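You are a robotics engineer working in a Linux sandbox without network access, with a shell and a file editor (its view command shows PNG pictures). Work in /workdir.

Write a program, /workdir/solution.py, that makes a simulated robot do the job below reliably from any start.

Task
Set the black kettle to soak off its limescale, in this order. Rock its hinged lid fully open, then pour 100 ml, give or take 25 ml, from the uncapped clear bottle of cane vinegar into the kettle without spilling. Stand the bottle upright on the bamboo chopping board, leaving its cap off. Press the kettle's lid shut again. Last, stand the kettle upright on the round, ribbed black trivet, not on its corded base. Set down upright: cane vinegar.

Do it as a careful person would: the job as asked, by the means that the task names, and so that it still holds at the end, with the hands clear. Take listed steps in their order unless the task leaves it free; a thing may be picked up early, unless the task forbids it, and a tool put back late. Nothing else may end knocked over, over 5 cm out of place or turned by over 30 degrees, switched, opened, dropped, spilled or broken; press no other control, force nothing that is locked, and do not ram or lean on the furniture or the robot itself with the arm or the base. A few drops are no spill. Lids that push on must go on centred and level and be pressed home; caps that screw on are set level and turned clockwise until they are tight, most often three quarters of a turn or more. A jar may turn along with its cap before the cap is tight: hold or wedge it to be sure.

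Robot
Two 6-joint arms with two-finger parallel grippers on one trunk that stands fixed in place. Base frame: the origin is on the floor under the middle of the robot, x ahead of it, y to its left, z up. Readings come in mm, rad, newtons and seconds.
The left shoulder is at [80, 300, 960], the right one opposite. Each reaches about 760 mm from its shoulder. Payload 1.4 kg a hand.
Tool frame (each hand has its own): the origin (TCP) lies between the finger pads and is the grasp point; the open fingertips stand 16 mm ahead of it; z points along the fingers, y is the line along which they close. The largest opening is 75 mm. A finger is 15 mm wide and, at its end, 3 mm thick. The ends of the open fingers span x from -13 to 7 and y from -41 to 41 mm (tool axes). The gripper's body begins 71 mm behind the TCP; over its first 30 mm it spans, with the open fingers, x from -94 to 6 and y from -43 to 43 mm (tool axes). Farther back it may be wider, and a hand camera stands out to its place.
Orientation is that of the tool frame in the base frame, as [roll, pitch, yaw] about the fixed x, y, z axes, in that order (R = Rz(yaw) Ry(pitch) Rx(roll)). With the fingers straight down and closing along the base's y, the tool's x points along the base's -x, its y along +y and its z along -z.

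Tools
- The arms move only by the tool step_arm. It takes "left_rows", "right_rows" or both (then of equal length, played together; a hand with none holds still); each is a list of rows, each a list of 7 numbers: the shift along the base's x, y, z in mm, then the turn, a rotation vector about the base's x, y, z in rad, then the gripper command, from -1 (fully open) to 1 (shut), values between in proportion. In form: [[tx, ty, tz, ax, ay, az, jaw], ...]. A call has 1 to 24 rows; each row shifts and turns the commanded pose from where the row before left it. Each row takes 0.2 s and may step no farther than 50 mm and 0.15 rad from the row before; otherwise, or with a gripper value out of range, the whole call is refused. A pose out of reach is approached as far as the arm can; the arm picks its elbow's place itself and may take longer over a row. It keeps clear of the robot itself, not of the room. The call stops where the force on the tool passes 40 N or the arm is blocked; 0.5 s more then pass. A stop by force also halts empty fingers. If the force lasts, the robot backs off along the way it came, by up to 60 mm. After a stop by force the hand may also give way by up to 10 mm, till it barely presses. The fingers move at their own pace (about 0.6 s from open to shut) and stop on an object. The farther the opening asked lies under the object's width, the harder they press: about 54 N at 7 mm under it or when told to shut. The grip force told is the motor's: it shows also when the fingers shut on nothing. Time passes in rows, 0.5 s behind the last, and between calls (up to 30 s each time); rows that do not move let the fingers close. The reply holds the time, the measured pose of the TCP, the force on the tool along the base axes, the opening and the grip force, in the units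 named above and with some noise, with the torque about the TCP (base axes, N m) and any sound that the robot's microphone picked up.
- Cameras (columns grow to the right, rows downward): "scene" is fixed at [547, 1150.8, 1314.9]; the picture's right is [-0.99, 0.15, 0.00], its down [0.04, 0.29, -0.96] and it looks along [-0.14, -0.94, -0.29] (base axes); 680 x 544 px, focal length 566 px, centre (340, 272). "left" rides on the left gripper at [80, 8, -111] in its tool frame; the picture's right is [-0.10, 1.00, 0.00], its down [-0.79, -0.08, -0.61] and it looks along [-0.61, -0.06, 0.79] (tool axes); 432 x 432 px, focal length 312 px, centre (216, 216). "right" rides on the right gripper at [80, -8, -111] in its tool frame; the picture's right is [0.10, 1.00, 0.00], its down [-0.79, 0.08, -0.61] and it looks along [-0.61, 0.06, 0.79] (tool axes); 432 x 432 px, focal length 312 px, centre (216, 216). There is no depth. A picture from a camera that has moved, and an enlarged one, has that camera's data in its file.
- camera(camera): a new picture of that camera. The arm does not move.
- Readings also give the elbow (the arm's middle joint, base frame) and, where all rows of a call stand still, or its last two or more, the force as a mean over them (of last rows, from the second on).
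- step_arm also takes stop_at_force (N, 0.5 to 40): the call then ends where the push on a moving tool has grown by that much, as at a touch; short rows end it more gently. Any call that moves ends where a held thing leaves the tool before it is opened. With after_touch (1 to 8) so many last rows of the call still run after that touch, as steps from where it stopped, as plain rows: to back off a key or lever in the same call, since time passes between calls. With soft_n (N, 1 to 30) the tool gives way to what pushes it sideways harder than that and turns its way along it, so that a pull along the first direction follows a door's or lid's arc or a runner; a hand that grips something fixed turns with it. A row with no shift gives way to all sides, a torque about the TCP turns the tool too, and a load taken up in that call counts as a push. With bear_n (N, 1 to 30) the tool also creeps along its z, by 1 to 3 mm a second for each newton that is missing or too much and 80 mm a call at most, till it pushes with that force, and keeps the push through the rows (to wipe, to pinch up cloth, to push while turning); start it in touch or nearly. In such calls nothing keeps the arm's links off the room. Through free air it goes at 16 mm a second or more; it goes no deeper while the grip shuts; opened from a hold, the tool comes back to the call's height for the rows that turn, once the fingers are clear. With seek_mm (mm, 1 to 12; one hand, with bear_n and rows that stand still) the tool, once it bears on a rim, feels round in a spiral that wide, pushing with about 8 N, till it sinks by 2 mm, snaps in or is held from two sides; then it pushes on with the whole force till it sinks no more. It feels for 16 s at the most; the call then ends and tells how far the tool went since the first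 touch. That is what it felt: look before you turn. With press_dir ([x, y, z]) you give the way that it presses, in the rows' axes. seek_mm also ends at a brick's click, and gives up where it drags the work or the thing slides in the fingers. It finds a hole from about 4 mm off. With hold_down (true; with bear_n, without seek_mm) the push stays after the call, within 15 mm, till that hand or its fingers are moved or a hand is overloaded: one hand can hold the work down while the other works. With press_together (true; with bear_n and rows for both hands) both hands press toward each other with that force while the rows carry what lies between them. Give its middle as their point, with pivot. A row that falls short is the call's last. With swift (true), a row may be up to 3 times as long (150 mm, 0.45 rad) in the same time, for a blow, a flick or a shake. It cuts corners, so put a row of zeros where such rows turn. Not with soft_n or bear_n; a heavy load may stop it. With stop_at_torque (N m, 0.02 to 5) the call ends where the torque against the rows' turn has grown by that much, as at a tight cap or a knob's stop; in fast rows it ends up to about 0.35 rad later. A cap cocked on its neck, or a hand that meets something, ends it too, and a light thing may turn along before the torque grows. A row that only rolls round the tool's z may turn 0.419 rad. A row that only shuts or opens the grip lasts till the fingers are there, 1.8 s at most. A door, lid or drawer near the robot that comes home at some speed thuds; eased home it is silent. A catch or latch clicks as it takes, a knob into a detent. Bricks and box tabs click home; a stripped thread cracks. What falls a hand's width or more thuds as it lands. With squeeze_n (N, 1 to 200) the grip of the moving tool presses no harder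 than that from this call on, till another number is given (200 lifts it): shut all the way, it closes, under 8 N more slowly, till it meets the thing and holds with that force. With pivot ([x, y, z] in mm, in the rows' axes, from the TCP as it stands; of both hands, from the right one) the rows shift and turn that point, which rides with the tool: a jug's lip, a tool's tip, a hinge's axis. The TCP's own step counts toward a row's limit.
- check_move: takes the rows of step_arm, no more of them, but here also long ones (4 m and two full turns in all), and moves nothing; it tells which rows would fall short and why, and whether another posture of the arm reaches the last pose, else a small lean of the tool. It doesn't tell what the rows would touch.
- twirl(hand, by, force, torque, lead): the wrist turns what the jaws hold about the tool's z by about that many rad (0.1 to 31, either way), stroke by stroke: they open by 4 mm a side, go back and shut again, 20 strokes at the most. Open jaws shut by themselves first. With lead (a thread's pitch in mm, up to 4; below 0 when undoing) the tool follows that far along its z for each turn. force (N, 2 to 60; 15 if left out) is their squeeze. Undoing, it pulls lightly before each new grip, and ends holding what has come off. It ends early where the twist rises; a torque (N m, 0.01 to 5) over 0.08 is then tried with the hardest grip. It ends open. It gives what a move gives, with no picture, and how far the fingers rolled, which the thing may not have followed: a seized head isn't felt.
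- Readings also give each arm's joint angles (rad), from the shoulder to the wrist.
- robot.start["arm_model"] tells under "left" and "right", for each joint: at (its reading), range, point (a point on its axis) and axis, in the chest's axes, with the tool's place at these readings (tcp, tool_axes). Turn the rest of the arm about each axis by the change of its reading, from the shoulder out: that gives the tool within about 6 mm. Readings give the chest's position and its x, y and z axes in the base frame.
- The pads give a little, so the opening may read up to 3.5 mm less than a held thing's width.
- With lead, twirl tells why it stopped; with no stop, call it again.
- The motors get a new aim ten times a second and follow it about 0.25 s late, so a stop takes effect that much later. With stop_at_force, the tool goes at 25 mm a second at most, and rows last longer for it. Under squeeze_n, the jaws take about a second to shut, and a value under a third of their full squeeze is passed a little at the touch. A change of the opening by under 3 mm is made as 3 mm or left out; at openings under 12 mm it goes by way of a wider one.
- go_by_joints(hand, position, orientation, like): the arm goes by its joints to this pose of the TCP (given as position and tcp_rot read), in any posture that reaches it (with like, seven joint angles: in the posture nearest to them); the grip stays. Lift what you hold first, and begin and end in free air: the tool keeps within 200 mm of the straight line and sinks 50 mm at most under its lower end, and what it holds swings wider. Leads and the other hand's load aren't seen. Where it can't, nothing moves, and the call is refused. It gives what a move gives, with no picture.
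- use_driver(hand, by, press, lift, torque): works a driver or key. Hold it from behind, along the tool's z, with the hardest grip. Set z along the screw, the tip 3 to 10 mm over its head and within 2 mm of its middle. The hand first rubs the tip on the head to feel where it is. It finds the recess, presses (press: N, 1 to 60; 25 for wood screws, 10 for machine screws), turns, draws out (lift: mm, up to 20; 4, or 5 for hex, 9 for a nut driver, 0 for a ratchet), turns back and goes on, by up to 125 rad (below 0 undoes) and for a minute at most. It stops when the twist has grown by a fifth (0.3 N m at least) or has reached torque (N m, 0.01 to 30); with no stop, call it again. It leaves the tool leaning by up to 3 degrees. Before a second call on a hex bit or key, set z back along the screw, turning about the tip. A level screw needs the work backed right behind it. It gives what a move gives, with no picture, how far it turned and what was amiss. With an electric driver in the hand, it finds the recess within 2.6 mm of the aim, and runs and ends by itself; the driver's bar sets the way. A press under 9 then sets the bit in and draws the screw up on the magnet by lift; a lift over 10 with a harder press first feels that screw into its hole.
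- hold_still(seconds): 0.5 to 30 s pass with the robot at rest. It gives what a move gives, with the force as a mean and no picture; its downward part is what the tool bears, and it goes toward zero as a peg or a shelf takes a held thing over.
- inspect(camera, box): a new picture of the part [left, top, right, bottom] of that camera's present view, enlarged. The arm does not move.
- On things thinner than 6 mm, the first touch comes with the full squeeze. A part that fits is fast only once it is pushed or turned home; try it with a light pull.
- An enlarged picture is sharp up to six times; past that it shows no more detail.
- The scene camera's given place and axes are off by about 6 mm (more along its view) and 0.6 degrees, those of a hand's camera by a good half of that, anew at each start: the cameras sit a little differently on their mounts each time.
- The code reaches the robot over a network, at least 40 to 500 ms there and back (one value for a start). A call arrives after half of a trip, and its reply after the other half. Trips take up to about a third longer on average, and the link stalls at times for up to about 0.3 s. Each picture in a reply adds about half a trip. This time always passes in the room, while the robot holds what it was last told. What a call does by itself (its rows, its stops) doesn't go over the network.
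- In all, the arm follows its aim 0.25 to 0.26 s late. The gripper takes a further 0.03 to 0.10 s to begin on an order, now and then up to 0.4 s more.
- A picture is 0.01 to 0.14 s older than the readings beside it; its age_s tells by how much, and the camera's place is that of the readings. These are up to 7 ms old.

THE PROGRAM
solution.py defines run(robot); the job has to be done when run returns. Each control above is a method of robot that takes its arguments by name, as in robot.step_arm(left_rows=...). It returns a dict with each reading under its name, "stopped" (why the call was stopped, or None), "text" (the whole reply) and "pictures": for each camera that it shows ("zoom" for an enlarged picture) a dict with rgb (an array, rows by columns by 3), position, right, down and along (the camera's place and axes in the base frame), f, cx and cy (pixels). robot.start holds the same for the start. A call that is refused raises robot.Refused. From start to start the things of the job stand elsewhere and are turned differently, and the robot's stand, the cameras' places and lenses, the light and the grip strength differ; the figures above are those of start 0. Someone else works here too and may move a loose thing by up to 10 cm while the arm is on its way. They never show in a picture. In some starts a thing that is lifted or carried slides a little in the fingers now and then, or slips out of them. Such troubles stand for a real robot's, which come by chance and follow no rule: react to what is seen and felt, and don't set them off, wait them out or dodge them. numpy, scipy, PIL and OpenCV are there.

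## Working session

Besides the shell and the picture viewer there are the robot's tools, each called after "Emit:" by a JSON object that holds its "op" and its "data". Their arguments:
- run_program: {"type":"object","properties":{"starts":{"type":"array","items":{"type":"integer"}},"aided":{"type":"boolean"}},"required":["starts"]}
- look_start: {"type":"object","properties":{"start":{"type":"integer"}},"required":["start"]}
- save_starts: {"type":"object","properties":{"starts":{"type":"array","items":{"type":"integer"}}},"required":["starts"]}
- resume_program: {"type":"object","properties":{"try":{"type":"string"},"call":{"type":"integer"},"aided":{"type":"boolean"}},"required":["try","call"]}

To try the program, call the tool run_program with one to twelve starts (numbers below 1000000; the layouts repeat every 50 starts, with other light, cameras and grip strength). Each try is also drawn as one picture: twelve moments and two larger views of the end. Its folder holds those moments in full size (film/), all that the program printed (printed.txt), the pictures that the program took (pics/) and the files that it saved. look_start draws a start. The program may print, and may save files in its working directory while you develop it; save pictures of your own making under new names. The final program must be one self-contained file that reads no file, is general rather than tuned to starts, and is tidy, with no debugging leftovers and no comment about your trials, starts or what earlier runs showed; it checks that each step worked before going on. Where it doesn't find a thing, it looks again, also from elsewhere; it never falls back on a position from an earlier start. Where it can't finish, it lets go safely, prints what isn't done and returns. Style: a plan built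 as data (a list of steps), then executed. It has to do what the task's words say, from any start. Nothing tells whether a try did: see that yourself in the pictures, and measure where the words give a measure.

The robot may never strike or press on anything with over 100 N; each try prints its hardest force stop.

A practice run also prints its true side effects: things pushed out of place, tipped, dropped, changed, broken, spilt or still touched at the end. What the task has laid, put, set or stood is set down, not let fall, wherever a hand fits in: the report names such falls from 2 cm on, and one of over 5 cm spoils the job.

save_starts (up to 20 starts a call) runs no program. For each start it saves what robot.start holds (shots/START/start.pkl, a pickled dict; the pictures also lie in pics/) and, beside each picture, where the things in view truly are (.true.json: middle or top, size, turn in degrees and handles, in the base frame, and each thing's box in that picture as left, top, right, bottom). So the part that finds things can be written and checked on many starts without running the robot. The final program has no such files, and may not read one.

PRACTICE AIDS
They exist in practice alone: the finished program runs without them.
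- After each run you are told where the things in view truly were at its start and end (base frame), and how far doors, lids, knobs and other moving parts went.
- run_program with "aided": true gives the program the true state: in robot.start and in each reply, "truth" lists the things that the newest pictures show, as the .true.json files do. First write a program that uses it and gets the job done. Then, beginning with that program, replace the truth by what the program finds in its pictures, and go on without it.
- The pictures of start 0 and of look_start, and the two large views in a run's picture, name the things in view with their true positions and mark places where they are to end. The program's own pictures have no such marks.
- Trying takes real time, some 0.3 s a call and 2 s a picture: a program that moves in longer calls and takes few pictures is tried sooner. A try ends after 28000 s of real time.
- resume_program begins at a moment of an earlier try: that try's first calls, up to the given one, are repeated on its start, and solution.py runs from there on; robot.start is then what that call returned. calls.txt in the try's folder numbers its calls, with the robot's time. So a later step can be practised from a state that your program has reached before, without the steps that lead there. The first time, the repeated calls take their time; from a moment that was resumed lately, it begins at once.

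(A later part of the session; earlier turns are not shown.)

```bash
cd /workdir && cat src/eyes.py src/things.py
```

```text
# ---------------------------------------------------------------- looking

WORK_AREA = ((320, 840), (-480, 330))
BOARD_SIZE = (460, 372)
STEADY, SHAKY = 0.003, 0.04
FINGER = np.array([[-50.6, 39.9, -35.2], [-18.5, 37.9, 1.7], [-5.6, 37.8, 15.8], [6.2, 38.2, 16.6],
                   [4.8, 41.0, 14.2], [5.0, 45.4, -11.3], [5.8, 57.4, -41.7]])

# The joints' readings are off in ways that turn the hand more than they shift it, and by some play besides.
OFFSET_MODES = np.radians([[0, 1.9, -2.4, 2.4, 0, 0], [-0.9, 0, 0, 0, 1.7, 0], [0, 0, 0, 0, 0, 2.5]])
JOINT_PLAY = np.radians([0.3, 0.3, 0.4, 0.6, 0.6, 0.5])


def peaks(scores, places, spacing, count):
    """The numbers of the highest scores whose places lie some way apart, the best first."""
    scores, found = scores.copy(), []
    for _ in range(count):
        found.append(np.argmax(scores))
        scores[np.linalg.norm(places - places[found[-1]], axis=1) < spacing] = -np.inf
    return found


def search(picture, thing):
    """A thing at its likeliest places within the work area, the best first."""
    (x0, x1), (y0, y1) = WORK_AREA
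    places = np.mgrid[x0:x1:thing.grain, y0:y1:thing.grain].reshape(2, -1).T
    facing = np.arctan2(*(picture.pose[:2, 3] - places).T[::-1])
    poses = np.tile(np.eye(4), (len(places), 1, 1))
    poses[:, :3, :3] = Rotation.from_rotvec(np.outer(facing, Z)).as_matrix()
    poses[:, :2, 3], poses[:, 2, 3] = places, COUNTER
    to_camera = np.linalg.inv(picture.pose) @ poses
    model = to_camera[np.argmin(np.linalg.norm(places - places.mean(0), axis=1))]
    changes = to_camera @ np.linalg.inv(model)
    scores = scan(picture, thing.round_marks((model, model)), (model, model), changes, 0.4 * thing.grain)
    return [thing.at(poses[peak]) for peak in peaks(scores, places, 60.0, 5)]


def slid(picture, thing, marks_of, slack, depth):
    """The thing where a picture bears out its marks best: within slack (mm) sideways and depth along the view."""
    span, sight = np.arange(-slack, slack + 1, 0.7 * thing.grain), unit(thing.centre() - picture.pose[:3, 3])
    shifts = np.array([(u, v, 0) + w * sight for u in span for v in span for w in np.arange(-depth, depth + 1, 20)])
    changes, here = np.tile(np.eye(4), (len(shifts), 1, 1)), thing.seen_from(picture.pose)
    changes[:, :3, 3] = shifts @ picture.pose[:3, :3]
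    best = shifts[np.argmax(scan(picture, marks_of(here), here, changes, 0.7 * thing.grain))]
    return thing.at(shifted(thing.pose, best), thing.lid)


def turnings(picture, kettle):
    """The kettle turned as it is, and in those ways in which it and its lid cover the most dark and least light."""
    grey = cv2.GaussianBlur(picture.rgb.mean(2).astype(np.float32), (0, 0), 1) + 10
    own = np.median(sample(grey, picture.project(kettle.place() + np.mgrid[-40:41:8, -40:41:8, 20:181:16].T)))
    dark = picture.seen * np.clip(4 * np.log(1.6 * own / grey), -1, 1)
    ways = list(itertools.product((0.0, LID_OPEN), np.radians(range(0, 360, 5))))
    guesses = [kettle.at(kettle.moved((0, 0, yaw)), lid) for lid, yaw in ways]
    scores = np.array([dark[picture.cover(guess.parts(*guess.seen_from(picture.pose)))].sum() for guess in guesses])
    tops = peaks(scores, np.array([heading(yaw) + lid * Z for lid, yaw in ways]), 0.33, 8)
    return [guesses[k] for k in (0, len(ways) // 2, *tops) if scores[k] > scores.max() - 0.12 * abs(scores.max())]


def locate(picture, thing, slack, depth, wobble):
    """A sighting of the thing near its pose, or None. Wobble (rad) is the doubt about how the camera points."""
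    thing = slid(picture, thing, thing.marks, slack, depth)

    def posed(x):
        return thing.at(nudged(thing.pose, x, thing.middle * Z), thing.lid + x[6])

    spread = np.r_[30, 30, 0.5 + 0.3 * depth, wobble, wobble, np.array([0.25, 0.02]) * thing.has_front + 1e-4]
    x, (share,) = fit([(picture, thing.marks, lambda x: posed(x).seen_from(picture.pose))], np.zeros(7), spread,
                      (8, 5, 3, 2, 1.5))
    found = posed(x)
    found.share, found.picture, found.view = share, picture, found.seen_from(picture.pose)[0]
    return found if share >= Thing.least_share else None


def recognise(guesses, close_up, wobble, depth=60.0):
    """A sighting from the first of some guesses at a thing's place that a close picture bears out, or None."""
    for guess in guesses:
        picture = close_up(guess)
        guess = slid(picture, guess, guess.round_marks, 30.0, depth)
        rivals = turnings(picture, guess) if guess.has_front else [guess]
        found = [locate(picture, rival, 15.0, depth, wobble) for rival in rivals]
        found = [rival for rival in found if rival and rival.genuine(picture)]
        if found:
            return max(found, key=lambda r: (r.share - 0.4) * len(r.marks(r.seen_from(picture.pose))[0].points))
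    return None


def free_spot(picture, near):
    """A place on the chopping board with bare wood all round it, or None."""
    level, cell = COUNTER + LEDGE, 4.0
    colours = cv2.GaussianBlur(np.log(picture.rgb.astype(np.float32) + 8), (0, 0), 1)
    pixels = picture.project(np.mgrid[400:800:10, -400:200:10, level:level + 1].reshape(3, -1).T)
    plain = sample(colours, pixels)[sample(picture.seen, pixels, cv2.BORDER_CONSTANT) > 0.99]
    red, green, blue = (colours - np.median(plain[plain[:, 1] >= np.median(plain[:, 1])], 0)).transpose(2, 0, 1)
    wood = picture.seen * ((red - blue > 0.09) & (red - green > 0.03) & (red > -0.5))
    u, v = np.mgrid[-520:520:cell, -520:520:cell]
    sizes = [tuple(int((side + rim) / cell) | 1 for side in BOARD_SIZE) for rim in (-48, 0, 48)]

    def board_at(yaw):
        places = u[..., None] * heading(yaw) + v[..., None] * heading(yaw + np.pi / 2) + (580, 380, level)
        bare = sample(wood, picture.project(places), cv2.BORDER_CONSTANT)
        core, whole, wider = (cv2.boxFilter(bare, -1, size, normalize=False, borderType=cv2.BORDER_CONSTANT)
                              for size in sizes)
        scores = (2 * whole - core - wider) / (np.prod(sizes[1]) - np.prod(sizes[0]))
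        middle = np.unravel_index(np.argmax(scores), scores.shape)
        inside = (abs(v - v[middle]) < BOARD_SIZE[0] / 2 - 20) & (abs(u - u[middle]) < BOARD_SIZE[1] / 2 - 20)
        return scores[middle], places, ((bare > 0.5) & inside).astype(np.uint8)

    score, places, bare = max(map(board_at, np.arange(0, np.pi, np.pi / 60)), key=lambda board: board[0])
    room = cell * cv2.distanceTransform(cv2.medianBlur(bare, 7), cv2.DIST_L2, 5)
    best = np.unravel_index(np.argmax(np.minimum(room, 70) - 0.12 * np.linalg.norm(places - near, axis=2)), room.shape)
    return places[best] if score > 0.12 and room[best] > 36 else None


class SceneCamera:
    """The fixed camera: it finds things anywhere on the counter, to a centimetre or two."""

    def __init__(self, link):
        self.link = link
        self.whole = Picture(link.start["pictures"]["scene"])
        self.given = self.whole.pose

    def take(self):
        return Picture(self.link.call("camera", camera="scene")["pictures"]["scene"], self.whole.pose)

    def zoom(self, points):
        pixels, size = self.whole.project(points), np.array(self.whole.rgb.shape[1::-1])
        low = np.clip(pixels.min(0), 0, size - 20)
        box = [int(v) for v in (*low, *np.clip(pixels.max(0), low + 20, size))]
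        return Picture(self.link.call("inspect", camera="scene", box=box)["pictures"]["zoom"], self.whole.pose)

    def close_up(self, thing):
        corners = np.array([(s, 0, t) for s in (-1, 1) for t in (-1, 1)]) * thing.size
        return self.zoom(thing.centre() + corners)

    def find(self, thing):
        """The best sighting of a thing, where it was or anywhere else; None if there is none."""
        found = [] if thing.pose is None else [recognise([thing], self.close_up, STEADY, 20.0)]
        if not any(sighting and sighting.share > 0.62 for sighting in found):
            area = [(x, y, z) for x in WORK_AREA[0] for y in WORK_AREA[1] for z in (COUNTER, COUNTER + 260)]
            found.append(recognise(search(self.zoom(area), thing), self.close_up, STEADY))
        return max(found, key=lambda sighting: sighting.share if sighting else 0)

    def confirm(self, thing, covering, depth):
        """A sighting of a thing near its pose, or None. What the covering parts hide is left out."""
        picture = self.close_up(thing)
        picture.hide([carry(np.linalg.inv(picture.pose), part) for part in covering])
        return locate(picture, thing, 30.0, depth, STEADY)

    def shift_since(self, sighting, covering):
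        """How far a thing has moved since a sighting (mm)."""
        before = sighting.at(self.whole.pose @ sighting.view, sighting.lid)
        found = self.confirm(before, covering, 0.0)
        self.link.note("unmoved", found, before)
        return np.linalg.norm(found.place() - before.place()) if found else np.inf

    def calibrate(self, found):
        """Things of known size show how the camera truly points."""
        spread = np.concatenate([[4, 4, 4, 0.007, 0.007, 0.007]] + [[40, 40, 0.1]] * len(found))

        def misses(x):
            camera = np.linalg.inv(nudged(self.given, x[:6]))
            views = [(thing, camera @ thing.moved(x[6 + 3 * k:])) for k, thing in enumerate(found)]
            off = [self.whole.pixels(carry(view, thing.corners())) - self.whole.pixels(carry(thing.view, thing.corners()))
                   for thing, view in views]
            return np.r_[np.ravel(off) / 0.3, x / spread]

        x = least_squares(misses, 0 * spread, x_scale=spread).x
        self.whole.pose = nudged(self.given, x[:6])
        for k, thing in enumerate(found):
            thing.pose = thing.moved(x[6 + 3 * k:])


class HandCamera:
    """The camera on a gripper: it shows where a thing is from the fingers, and how the hand truly points."""

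    def __init__(self, link, arm):
        self.link, self.arm, self.doubt = link, arm, 1.0
        side = 1 if arm.hand == "left" else -1
        right, along = unit([-0.0975 * side, 0.9952, 0]), np.array([-0.6093, -0.0597 * side, 0.7907])
        along = unit(along - right * (along @ right))
        self.mount = frame(np.c_[right, np.cross(along, right), along], [80.3, 8 * side, -110.8])

    def shoot(self):
        return self.link.call("camera", camera=self.arm.hand)["pictures"][self.arm.hand]

    def calibrate(self):
        """The open fingers' outlines, at the start and now, show how the camera sits on its mount."""
        run = np.r_[0, np.cumsum(np.linalg.norm(np.diff(FINGER, axis=0), axis=1))]
        at = np.arange(0.5, run[-1] - 1, 1.5)
        a, b = (np.stack([np.interp(at + d, run, c) for c in FINGER.T], 1) for d in (0, 0.5))
        marks = Marks(np.vstack([a, a * (1, -1, 1)]), np.vstack([b, (2 * a - b) * (1, -1, 1)]))
        sightings = [(Picture(shot), lambda _: [marks], lambda x: [np.linalg.inv(nudged(self.mount, x))] * 2)
                     for shot in (self.link.start["pictures"][self.arm.hand], self.shoot())]
        x, shares = fit(sightings, np.zeros(6), [2.5, 2.5, 2.5, 0.004, 0.004, 0.004], (7, 5, 3, 2, 1.5, 1))
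        if max(shares) > 0.5:
            self.mount = nudged(self.mount, x)

    def take(self):
        """A picture in which the gripper counts as unseen."""
        picture = Picture(self.shoot(), self.arm.pose() @ self.mount)
        finger = np.vstack([FINGER, [[6, 66, -60], [-60, 66, -70], [-60, 40, -45]]])
        finger = finger + Y * (self.arm.reading("finger_gap") - 75) / 2
        body = [[8, -90, -64], [8, 90, -64], [-90, 90, -80], [-90, -90, -80]]
        picture.hide([carry(np.linalg.inv(self.mount), part) for part in (finger, finger * (1, -1, 1), body)])
        return picture

    def find_front(self, thing):
        """Correct which way a thing and its lid are turned, however far off that is."""
        found = recognise([thing], lambda _: self.take(), SHAKY)
        self.link.note("front", found and np.degrees([wrap(found.yaw() - thing.yaw()), found.lid, found.share / 57.3]))
        if found:
            thing.pose, thing.lid = frame(turn(found.yaw() * Z), thing.place()), found.lid

    def look(self, thing, slack, twist=0.1, swing=0.03):
        """Correct a thing's pose and the arm's offsets from a picture.
        Slack (mm), twist and swing (rad) are the doubts about the thing's place, yaw and lid."""
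        arm, picture = self.arm, self.take()
        modes = np.linalg.cholesky(self.doubt ** 2 * OFFSET_MODES.T @ OFFSET_MODES + np.diag(JOINT_PLAY ** 2))
        here = thing.seen_from(picture.pose)
        middle = carry(here[0], thing.middle * Z)
        span = np.linspace(-1, 1, 29) * (0.03 + 0.08 * self.doubt + 2 * slack / middle[2])
        steps = np.array([(*(1.3 * slack * depth * unit(middle)), u, v, 0.05 * self.doubt * roll)
                          for u in span for v in span for roll in (-1, 0, 1) for depth in (-1, 0, 1)])
        changes = np.tile(np.eye(4), (len(steps), 1, 1))
        changes[:, :3, :3], changes[:, :3, 3] = Rotation.from_rotvec(steps[:, 3:]).as_matrix(), steps[:, :3]
        scores = scan(picture, thing.marks(here), here, changes, 2.0)
        spread = np.r_[np.ones(6), slack, slack, np.array([twist, swing]) * thing.has_front + 1e-4]

        def to_camera(x):
            return thing.seen_from(arm.pose(modes @ x[:6]) @ self.mount, x[6:])

        def fit_from(peak, yaw):
            def misses(x):
                off = carry(to_camera(x)[0], thing.corners()) - carry(changes[peak] @ here[0], thing.corners())
                return np.r_[(off / (1.4, 1.4, 8)).ravel(), x / spread]

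            start = least_squares(misses, np.zeros(10), x_scale=spread, max_nfev=8).x + yaw * np.eye(10)[8]
            return fit([(picture, thing.marks, to_camera)], start, spread, (7, 6, 4, 3, 2, 1.5, 1.2))

        best, *others = peaks(scores, steps[:, 3:5], 0.025, 9)
        fits = [fit_from(best, yaw) for yaw in (0, 2 * twist, -2 * twist)[:3 if thing.has_front and twist > 0.1 else 1]]
        if fits[0][1][0] < 0.66:
            fits += [fit_from(peak, 0) for peak in others]
        x, (share,) = max(fits, key=lambda outcome: outcome[1][0] - 0.004 * np.sum((outcome[0] / spread) ** 2))
        self.link.note("look", picture, to_camera(x), thing, x, spread, share)
        if share < thing.least_share or np.abs(x / spread).max() > 5:
            raise Trouble(f"the {thing.name} is not where it was last seen")
        arm.correct(modes @ x[:6])
        thing.pose, thing.lid, thing.doubt = thing.moved(x[6:]), thing.lid + x[9], 0.0
        self.doubt = 0.3

    def look_at_load(self):
        """Correct the pose that the held thing has in the fingers."""
        load, picture = self.arm.load, self.take()

        def seat_of(x):
            return frame(turn(x[3:]), x[:3]) @ load.seat

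        def to_camera(x):
            return [np.linalg.inv(self.mount) @ seat_of(x)] * 2

        here = to_camera(np.zeros(6))
        guesses = np.array([(u, 0, v + 0.2 * u, 0, a, 0) for u in range(-12, 61, 2) for v in range(-8, 9, 2)
                            for a in (-0.08, -0.04, 0, 0.04, 0.08)])
        changes = np.array([to_camera(guess)[0] for guess in guesses]) @ np.linalg.inv(here[0])
        best = guesses[np.argmax(scan(picture, load.thing.marks(here), here, changes, 2.0))]
        x, (share,) = fit([(picture, load.thing.marks, to_camera)], best, [25, 1, 6, 0.01, 0.04, 0.01], (4, 3, 2, 1.5))
        self.link.note("seat", picture, to_camera(x), load.thing, x, share)
        if share < load.thing.least_share:
            raise Trouble(f"the {load.thing.name} does not sit in the fingers as it should")
        load.seat = seat_of(x * (1, 0, 1, 0, 1, 0))


# ---------------------------------------------------------------- the things of the job

COUNTER = 900.0
HINGE, KNOB, LID_OPEN = np.array([58.0, 0, 199]), np.array([-16.0, 0, 222]), np.radians(82)
HANDLE = np.array([[55, 0, 178], [96, 0, 182.3], [111.3, 0, 176], [120.6, 0, 162], [122.6, 0, 139],
                   [127, 0, 70], [121.4, 0, 55], [109.6, 0, 46], [70, 0, 35]])
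SWITCH = heading(np.radians(-61.5))
RIM, LIP, LEDGE = 196.0, 203.0, 18.0
RIB_PITCH = 20.4


def lid_frame(angle):
    return nudged(np.eye(4), np.r_[0, 0, 0, 0, angle, 0], HINGE)


def turned_part(*profile, count=48, centre=(0, 0)):
    return np.vstack([ring(radius, height, count, centre) for radius, height in profile])


class Thing:
    """Something that stands upright. Its origin is the middle of its foot; 'pose' is where it was last seen,
    and 'doubt' (mm) is 0 once a hand has looked at it there. A sighting has its pose in the camera's axes, 'view'."""

    name, radius, middle, size, grain = "", 0.0, 0.0, 0.0, 0.0
    body, cover, has_front, least_share = [], [], False, 0.45

    def __init__(self):
        self.pose, self.lid, self.doubt = None, 0.0, 0.0
        self.view, self.share = None, 0.0

    def at(self, pose, lid=0.0):
        other = copy.copy(self)
        other.pose, other.lid = pose, lid
        return other

    def place(self):
        return self.pose[:3, 3]

    def centre(self):
        return carry(self.pose, self.middle * Z)

    def stand(self, level):
        self.pose = frame(turn(self.yaw() * Z), (*self.pose[:2, 3], level))

    def yaw(self):
        return np.arctan2(self.pose[1, 0], self.pose[0, 0])

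    def moved(self, x):
        return nudged(self.pose, np.r_[x[0], x[1], 0, 0, 0, x[2]])

    def seen_from(self, camera, x=np.zeros(4)):
        fixed = np.linalg.inv(camera) @ self.moved(x)
        return fixed, fixed @ lid_frame(self.lid + x[3])

    def parts(self, fixed, moving):
        return [carry(fixed, part) for part in self.body] + [carry(moving, part) for part in self.cover]

    def corners(self):
        return turned_part((self.radius, 0), (self.radius, 1.8 * self.middle), count=4)

    def genuine(self, picture):
        return True

    def posts(self):
        """Upright cylinders that enclose the thing: x, y, top, radius."""
        own = np.array(self.own_posts(), float)
        return np.c_[carry(self.pose, own[:, :3]), own[:, 3]]


class Kettle(Thing):
    """Its x axis points to the handle, where the lid's hinge is too."""

    name, radius, middle, size, grain, has_front = "kettle", 70.0, 135.0, 190.0, 6.0, True

    def __init__(self):
        super().__init__()
        k = np.arange(160) + 0.5
        height, a = 1 - k / 80, k * np.pi * (3 - 5 ** 0.5)
        ball = 11.2 * np.c_[np.sqrt(1 - height ** 2) * np.cos(a), np.sqrt(1 - height ** 2) * np.sin(a), height]
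        pot = turned_part((76, 0), (78.4, 2.5), (78.6, 14), (73.9, 65), (69.4, 105), (58.6, 195), count=64)
        spout = np.array([[-82.3, 2, 195], [-82.3, -2, 195], [-53, 27, 195], [-53, -27, 195], [-63, 0, 161],
                          [-56, 22, 170], [-56, -22, 170]])
        lever = np.array([SWITCH * r + np.cross(Z, SWITCH) * s + Z * z
                          for r in (97, 122) for s in (-11, 11) for z in (19.5, 25.5)])
        dome = turned_part((58.6, 197.5), (58.6, 200.8), (50, 204.4), (23, 208.4), (8, 210.3))
        dome[:, 0] = np.maximum(dome[:, 0], -38)
        cap = turned_part((7, 217), (11.5, 219), (12.5, 222), (11.4, 224.8), (7, 226.7), count=24, centre=KNOB[:2])
        stem = turned_part((5.1, 207), (5.1, 219), count=16, centre=KNOB[:2])
        self.body = [pot, spout, lever] + [np.vstack([a + ball, b + ball]) for a, b in zip(HANDLE, HANDLE[1:])]
        self.cover = [dome, cap, stem]

    def marks(self, to_camera):
        swing = np.linalg.inv(to_camera[0]) @ to_camera[1]
        steps = [5.0, 3.5, 3.0] + [5.0] * (len(self.body) - 3) + [4.0, 2.0, 2.0]
        points, onward, part = outline(self.parts(np.eye(4), swing), lambda p: carry(to_camera[0], p), steps)
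        moving, back = part >= len(self.body), np.linalg.inv(swing)
        points[moving], onward[moving] = carry(back, points[moving]), carry(back, onward[moving])
        return [Marks(points, onward, moving=moving)]

    def round_marks(self, to_camera):
        points, onward, _ = outline([self.body[0]], lambda p: carry(to_camera[0], p), [7.0])
        return [Marks(points, onward)]

    def own_posts(self):
        lid = carry(lid_frame(self.lid), np.vstack([ring(46, 204, 10), [[0, 0, 205]]]))
        return [[0, 0, 200, 62], [0, 0, 150, 69], [0, 0, 80, 78], [-68, 0, 196, 15], [75, 0, 192, 12],
                [98, 0, 193, 12], [118, 0, 178, 13], [126, 0, 135, 12], [*(110 * SWITCH[:2]), 27, 17],
                [*carry(lid_frame(self.lid), KNOB + 5 * Z), 12], *[[*(p + 13 * np.sin(self.lid) * Z), 13] for p in lid]]


class Bottle(Thing):
    """Clear glass: known by the tint of its outline, the label's blue stripes and the white ring on its neck."""

    name, radius, middle, size, grain, least_share = "bottle", 25.0, 100.0, 135.0, 3.0, 0.36

    def __init__(self):
        super().__init__()
        self.body = [turned_part((26, 0), (29, 4), (29, 116), (27.2, 126), (22.9, 140), (13.7, 166)),
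                     turned_part((13.1, 160), (13.1, LIP))]

    def marks(self, to_camera):
        points, onward, _ = outline(self.body, lambda p: carry(to_camera[0], p), [3.5, 3.5])
        label = (points[:, 2] > 25) & (points[:, 2] < 105)
        glass = ~label & (np.abs(points[:, 2] - 183) > 5)
        found = [Marks(points[glass], onward[glass], "glass", contrast=0.14),
                 Marks(points[label][::2], onward[label][::2], contrast=0.35, signed=False, weight=0.4)]
        eye = np.linalg.inv(to_camera[0])[:3, 3]
        for radius, height, layer, width, contrast, arcs in ((29.2, 98.8, "blue", 3.4, 0.45, (0, np.pi)),
                                                             (29.2, 31.4, "blue", 3.4, 0.45, (0,)),
                                                             (15.8, 183.0, "grey", 2.5, 0.3, (0,))):
            a = np.concatenate([arc + np.linspace(-1.15, 1.15, 17) for arc in arcs]) + np.arctan2(eye[1], eye[0])
            arc, ahead = (np.c_[radius * np.cos(b), radius * np.sin(b), np.full(len(a), height)] for b in (a, a + 0.03))
            found.append(Marks(arc, ahead, layer, width, contrast, weight=len(arcs) * 0.8))
        return found

    round_marks = marks

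    def own_posts(self):
        return [[0, 0, 135, 29], [0, 0, 160, 23], [0, 0, LIP, 16]]


class Trivet(Thing):
    """A dark ring, told from the kettle's corded base by its ribs."""

    name, radius, middle, size, grain = "trivet", 90.0, 12.0, 130.0, 5.0

    def marks(self, to_camera):
        hoop = turned_part((87.5, 10), (90, 12), (90, 16), (87.5, LEDGE), count=64)
        points, onward, _ = outline([hoop], lambda p: carry(to_camera[0], p), [5.0])
        return [Marks(points, onward, contrast=0.4)]

    round_marks = marks

    def genuine(self, picture):
        grid = np.mgrid[-64:65:2, -64:65:2].reshape(2, -1).T.astype(float)
        grid = grid[np.hypot(*grid.T) < 64]
        grey = sample(picture.layer("grey", 0.6), picture.pixels(carry(self.view, np.c_[grid, np.full(len(grid), 15.0)])))
        phases = np.array([heading(a)[:2] for a in np.arange(0, np.pi, 0.02)]) @ grid.T * 2 * np.pi / RIB_PITCH
        waves = [np.exp(1j * k * phases) @ (grey - grey.mean()) / len(grid) for k in (1, 2, 3, 4)]
        return np.linalg.norm(waves, axis=0).max() > 0.25 * grey.std()

    def landing(self):
        """Where to stand a thing on it: a little behind its middle, as a foot may hang over the counter's edge."""
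        return self.place() + 18 * X + LEDGE * Z

    def own_posts(self):
        return [[0, 0, LEDGE, 90]]
```

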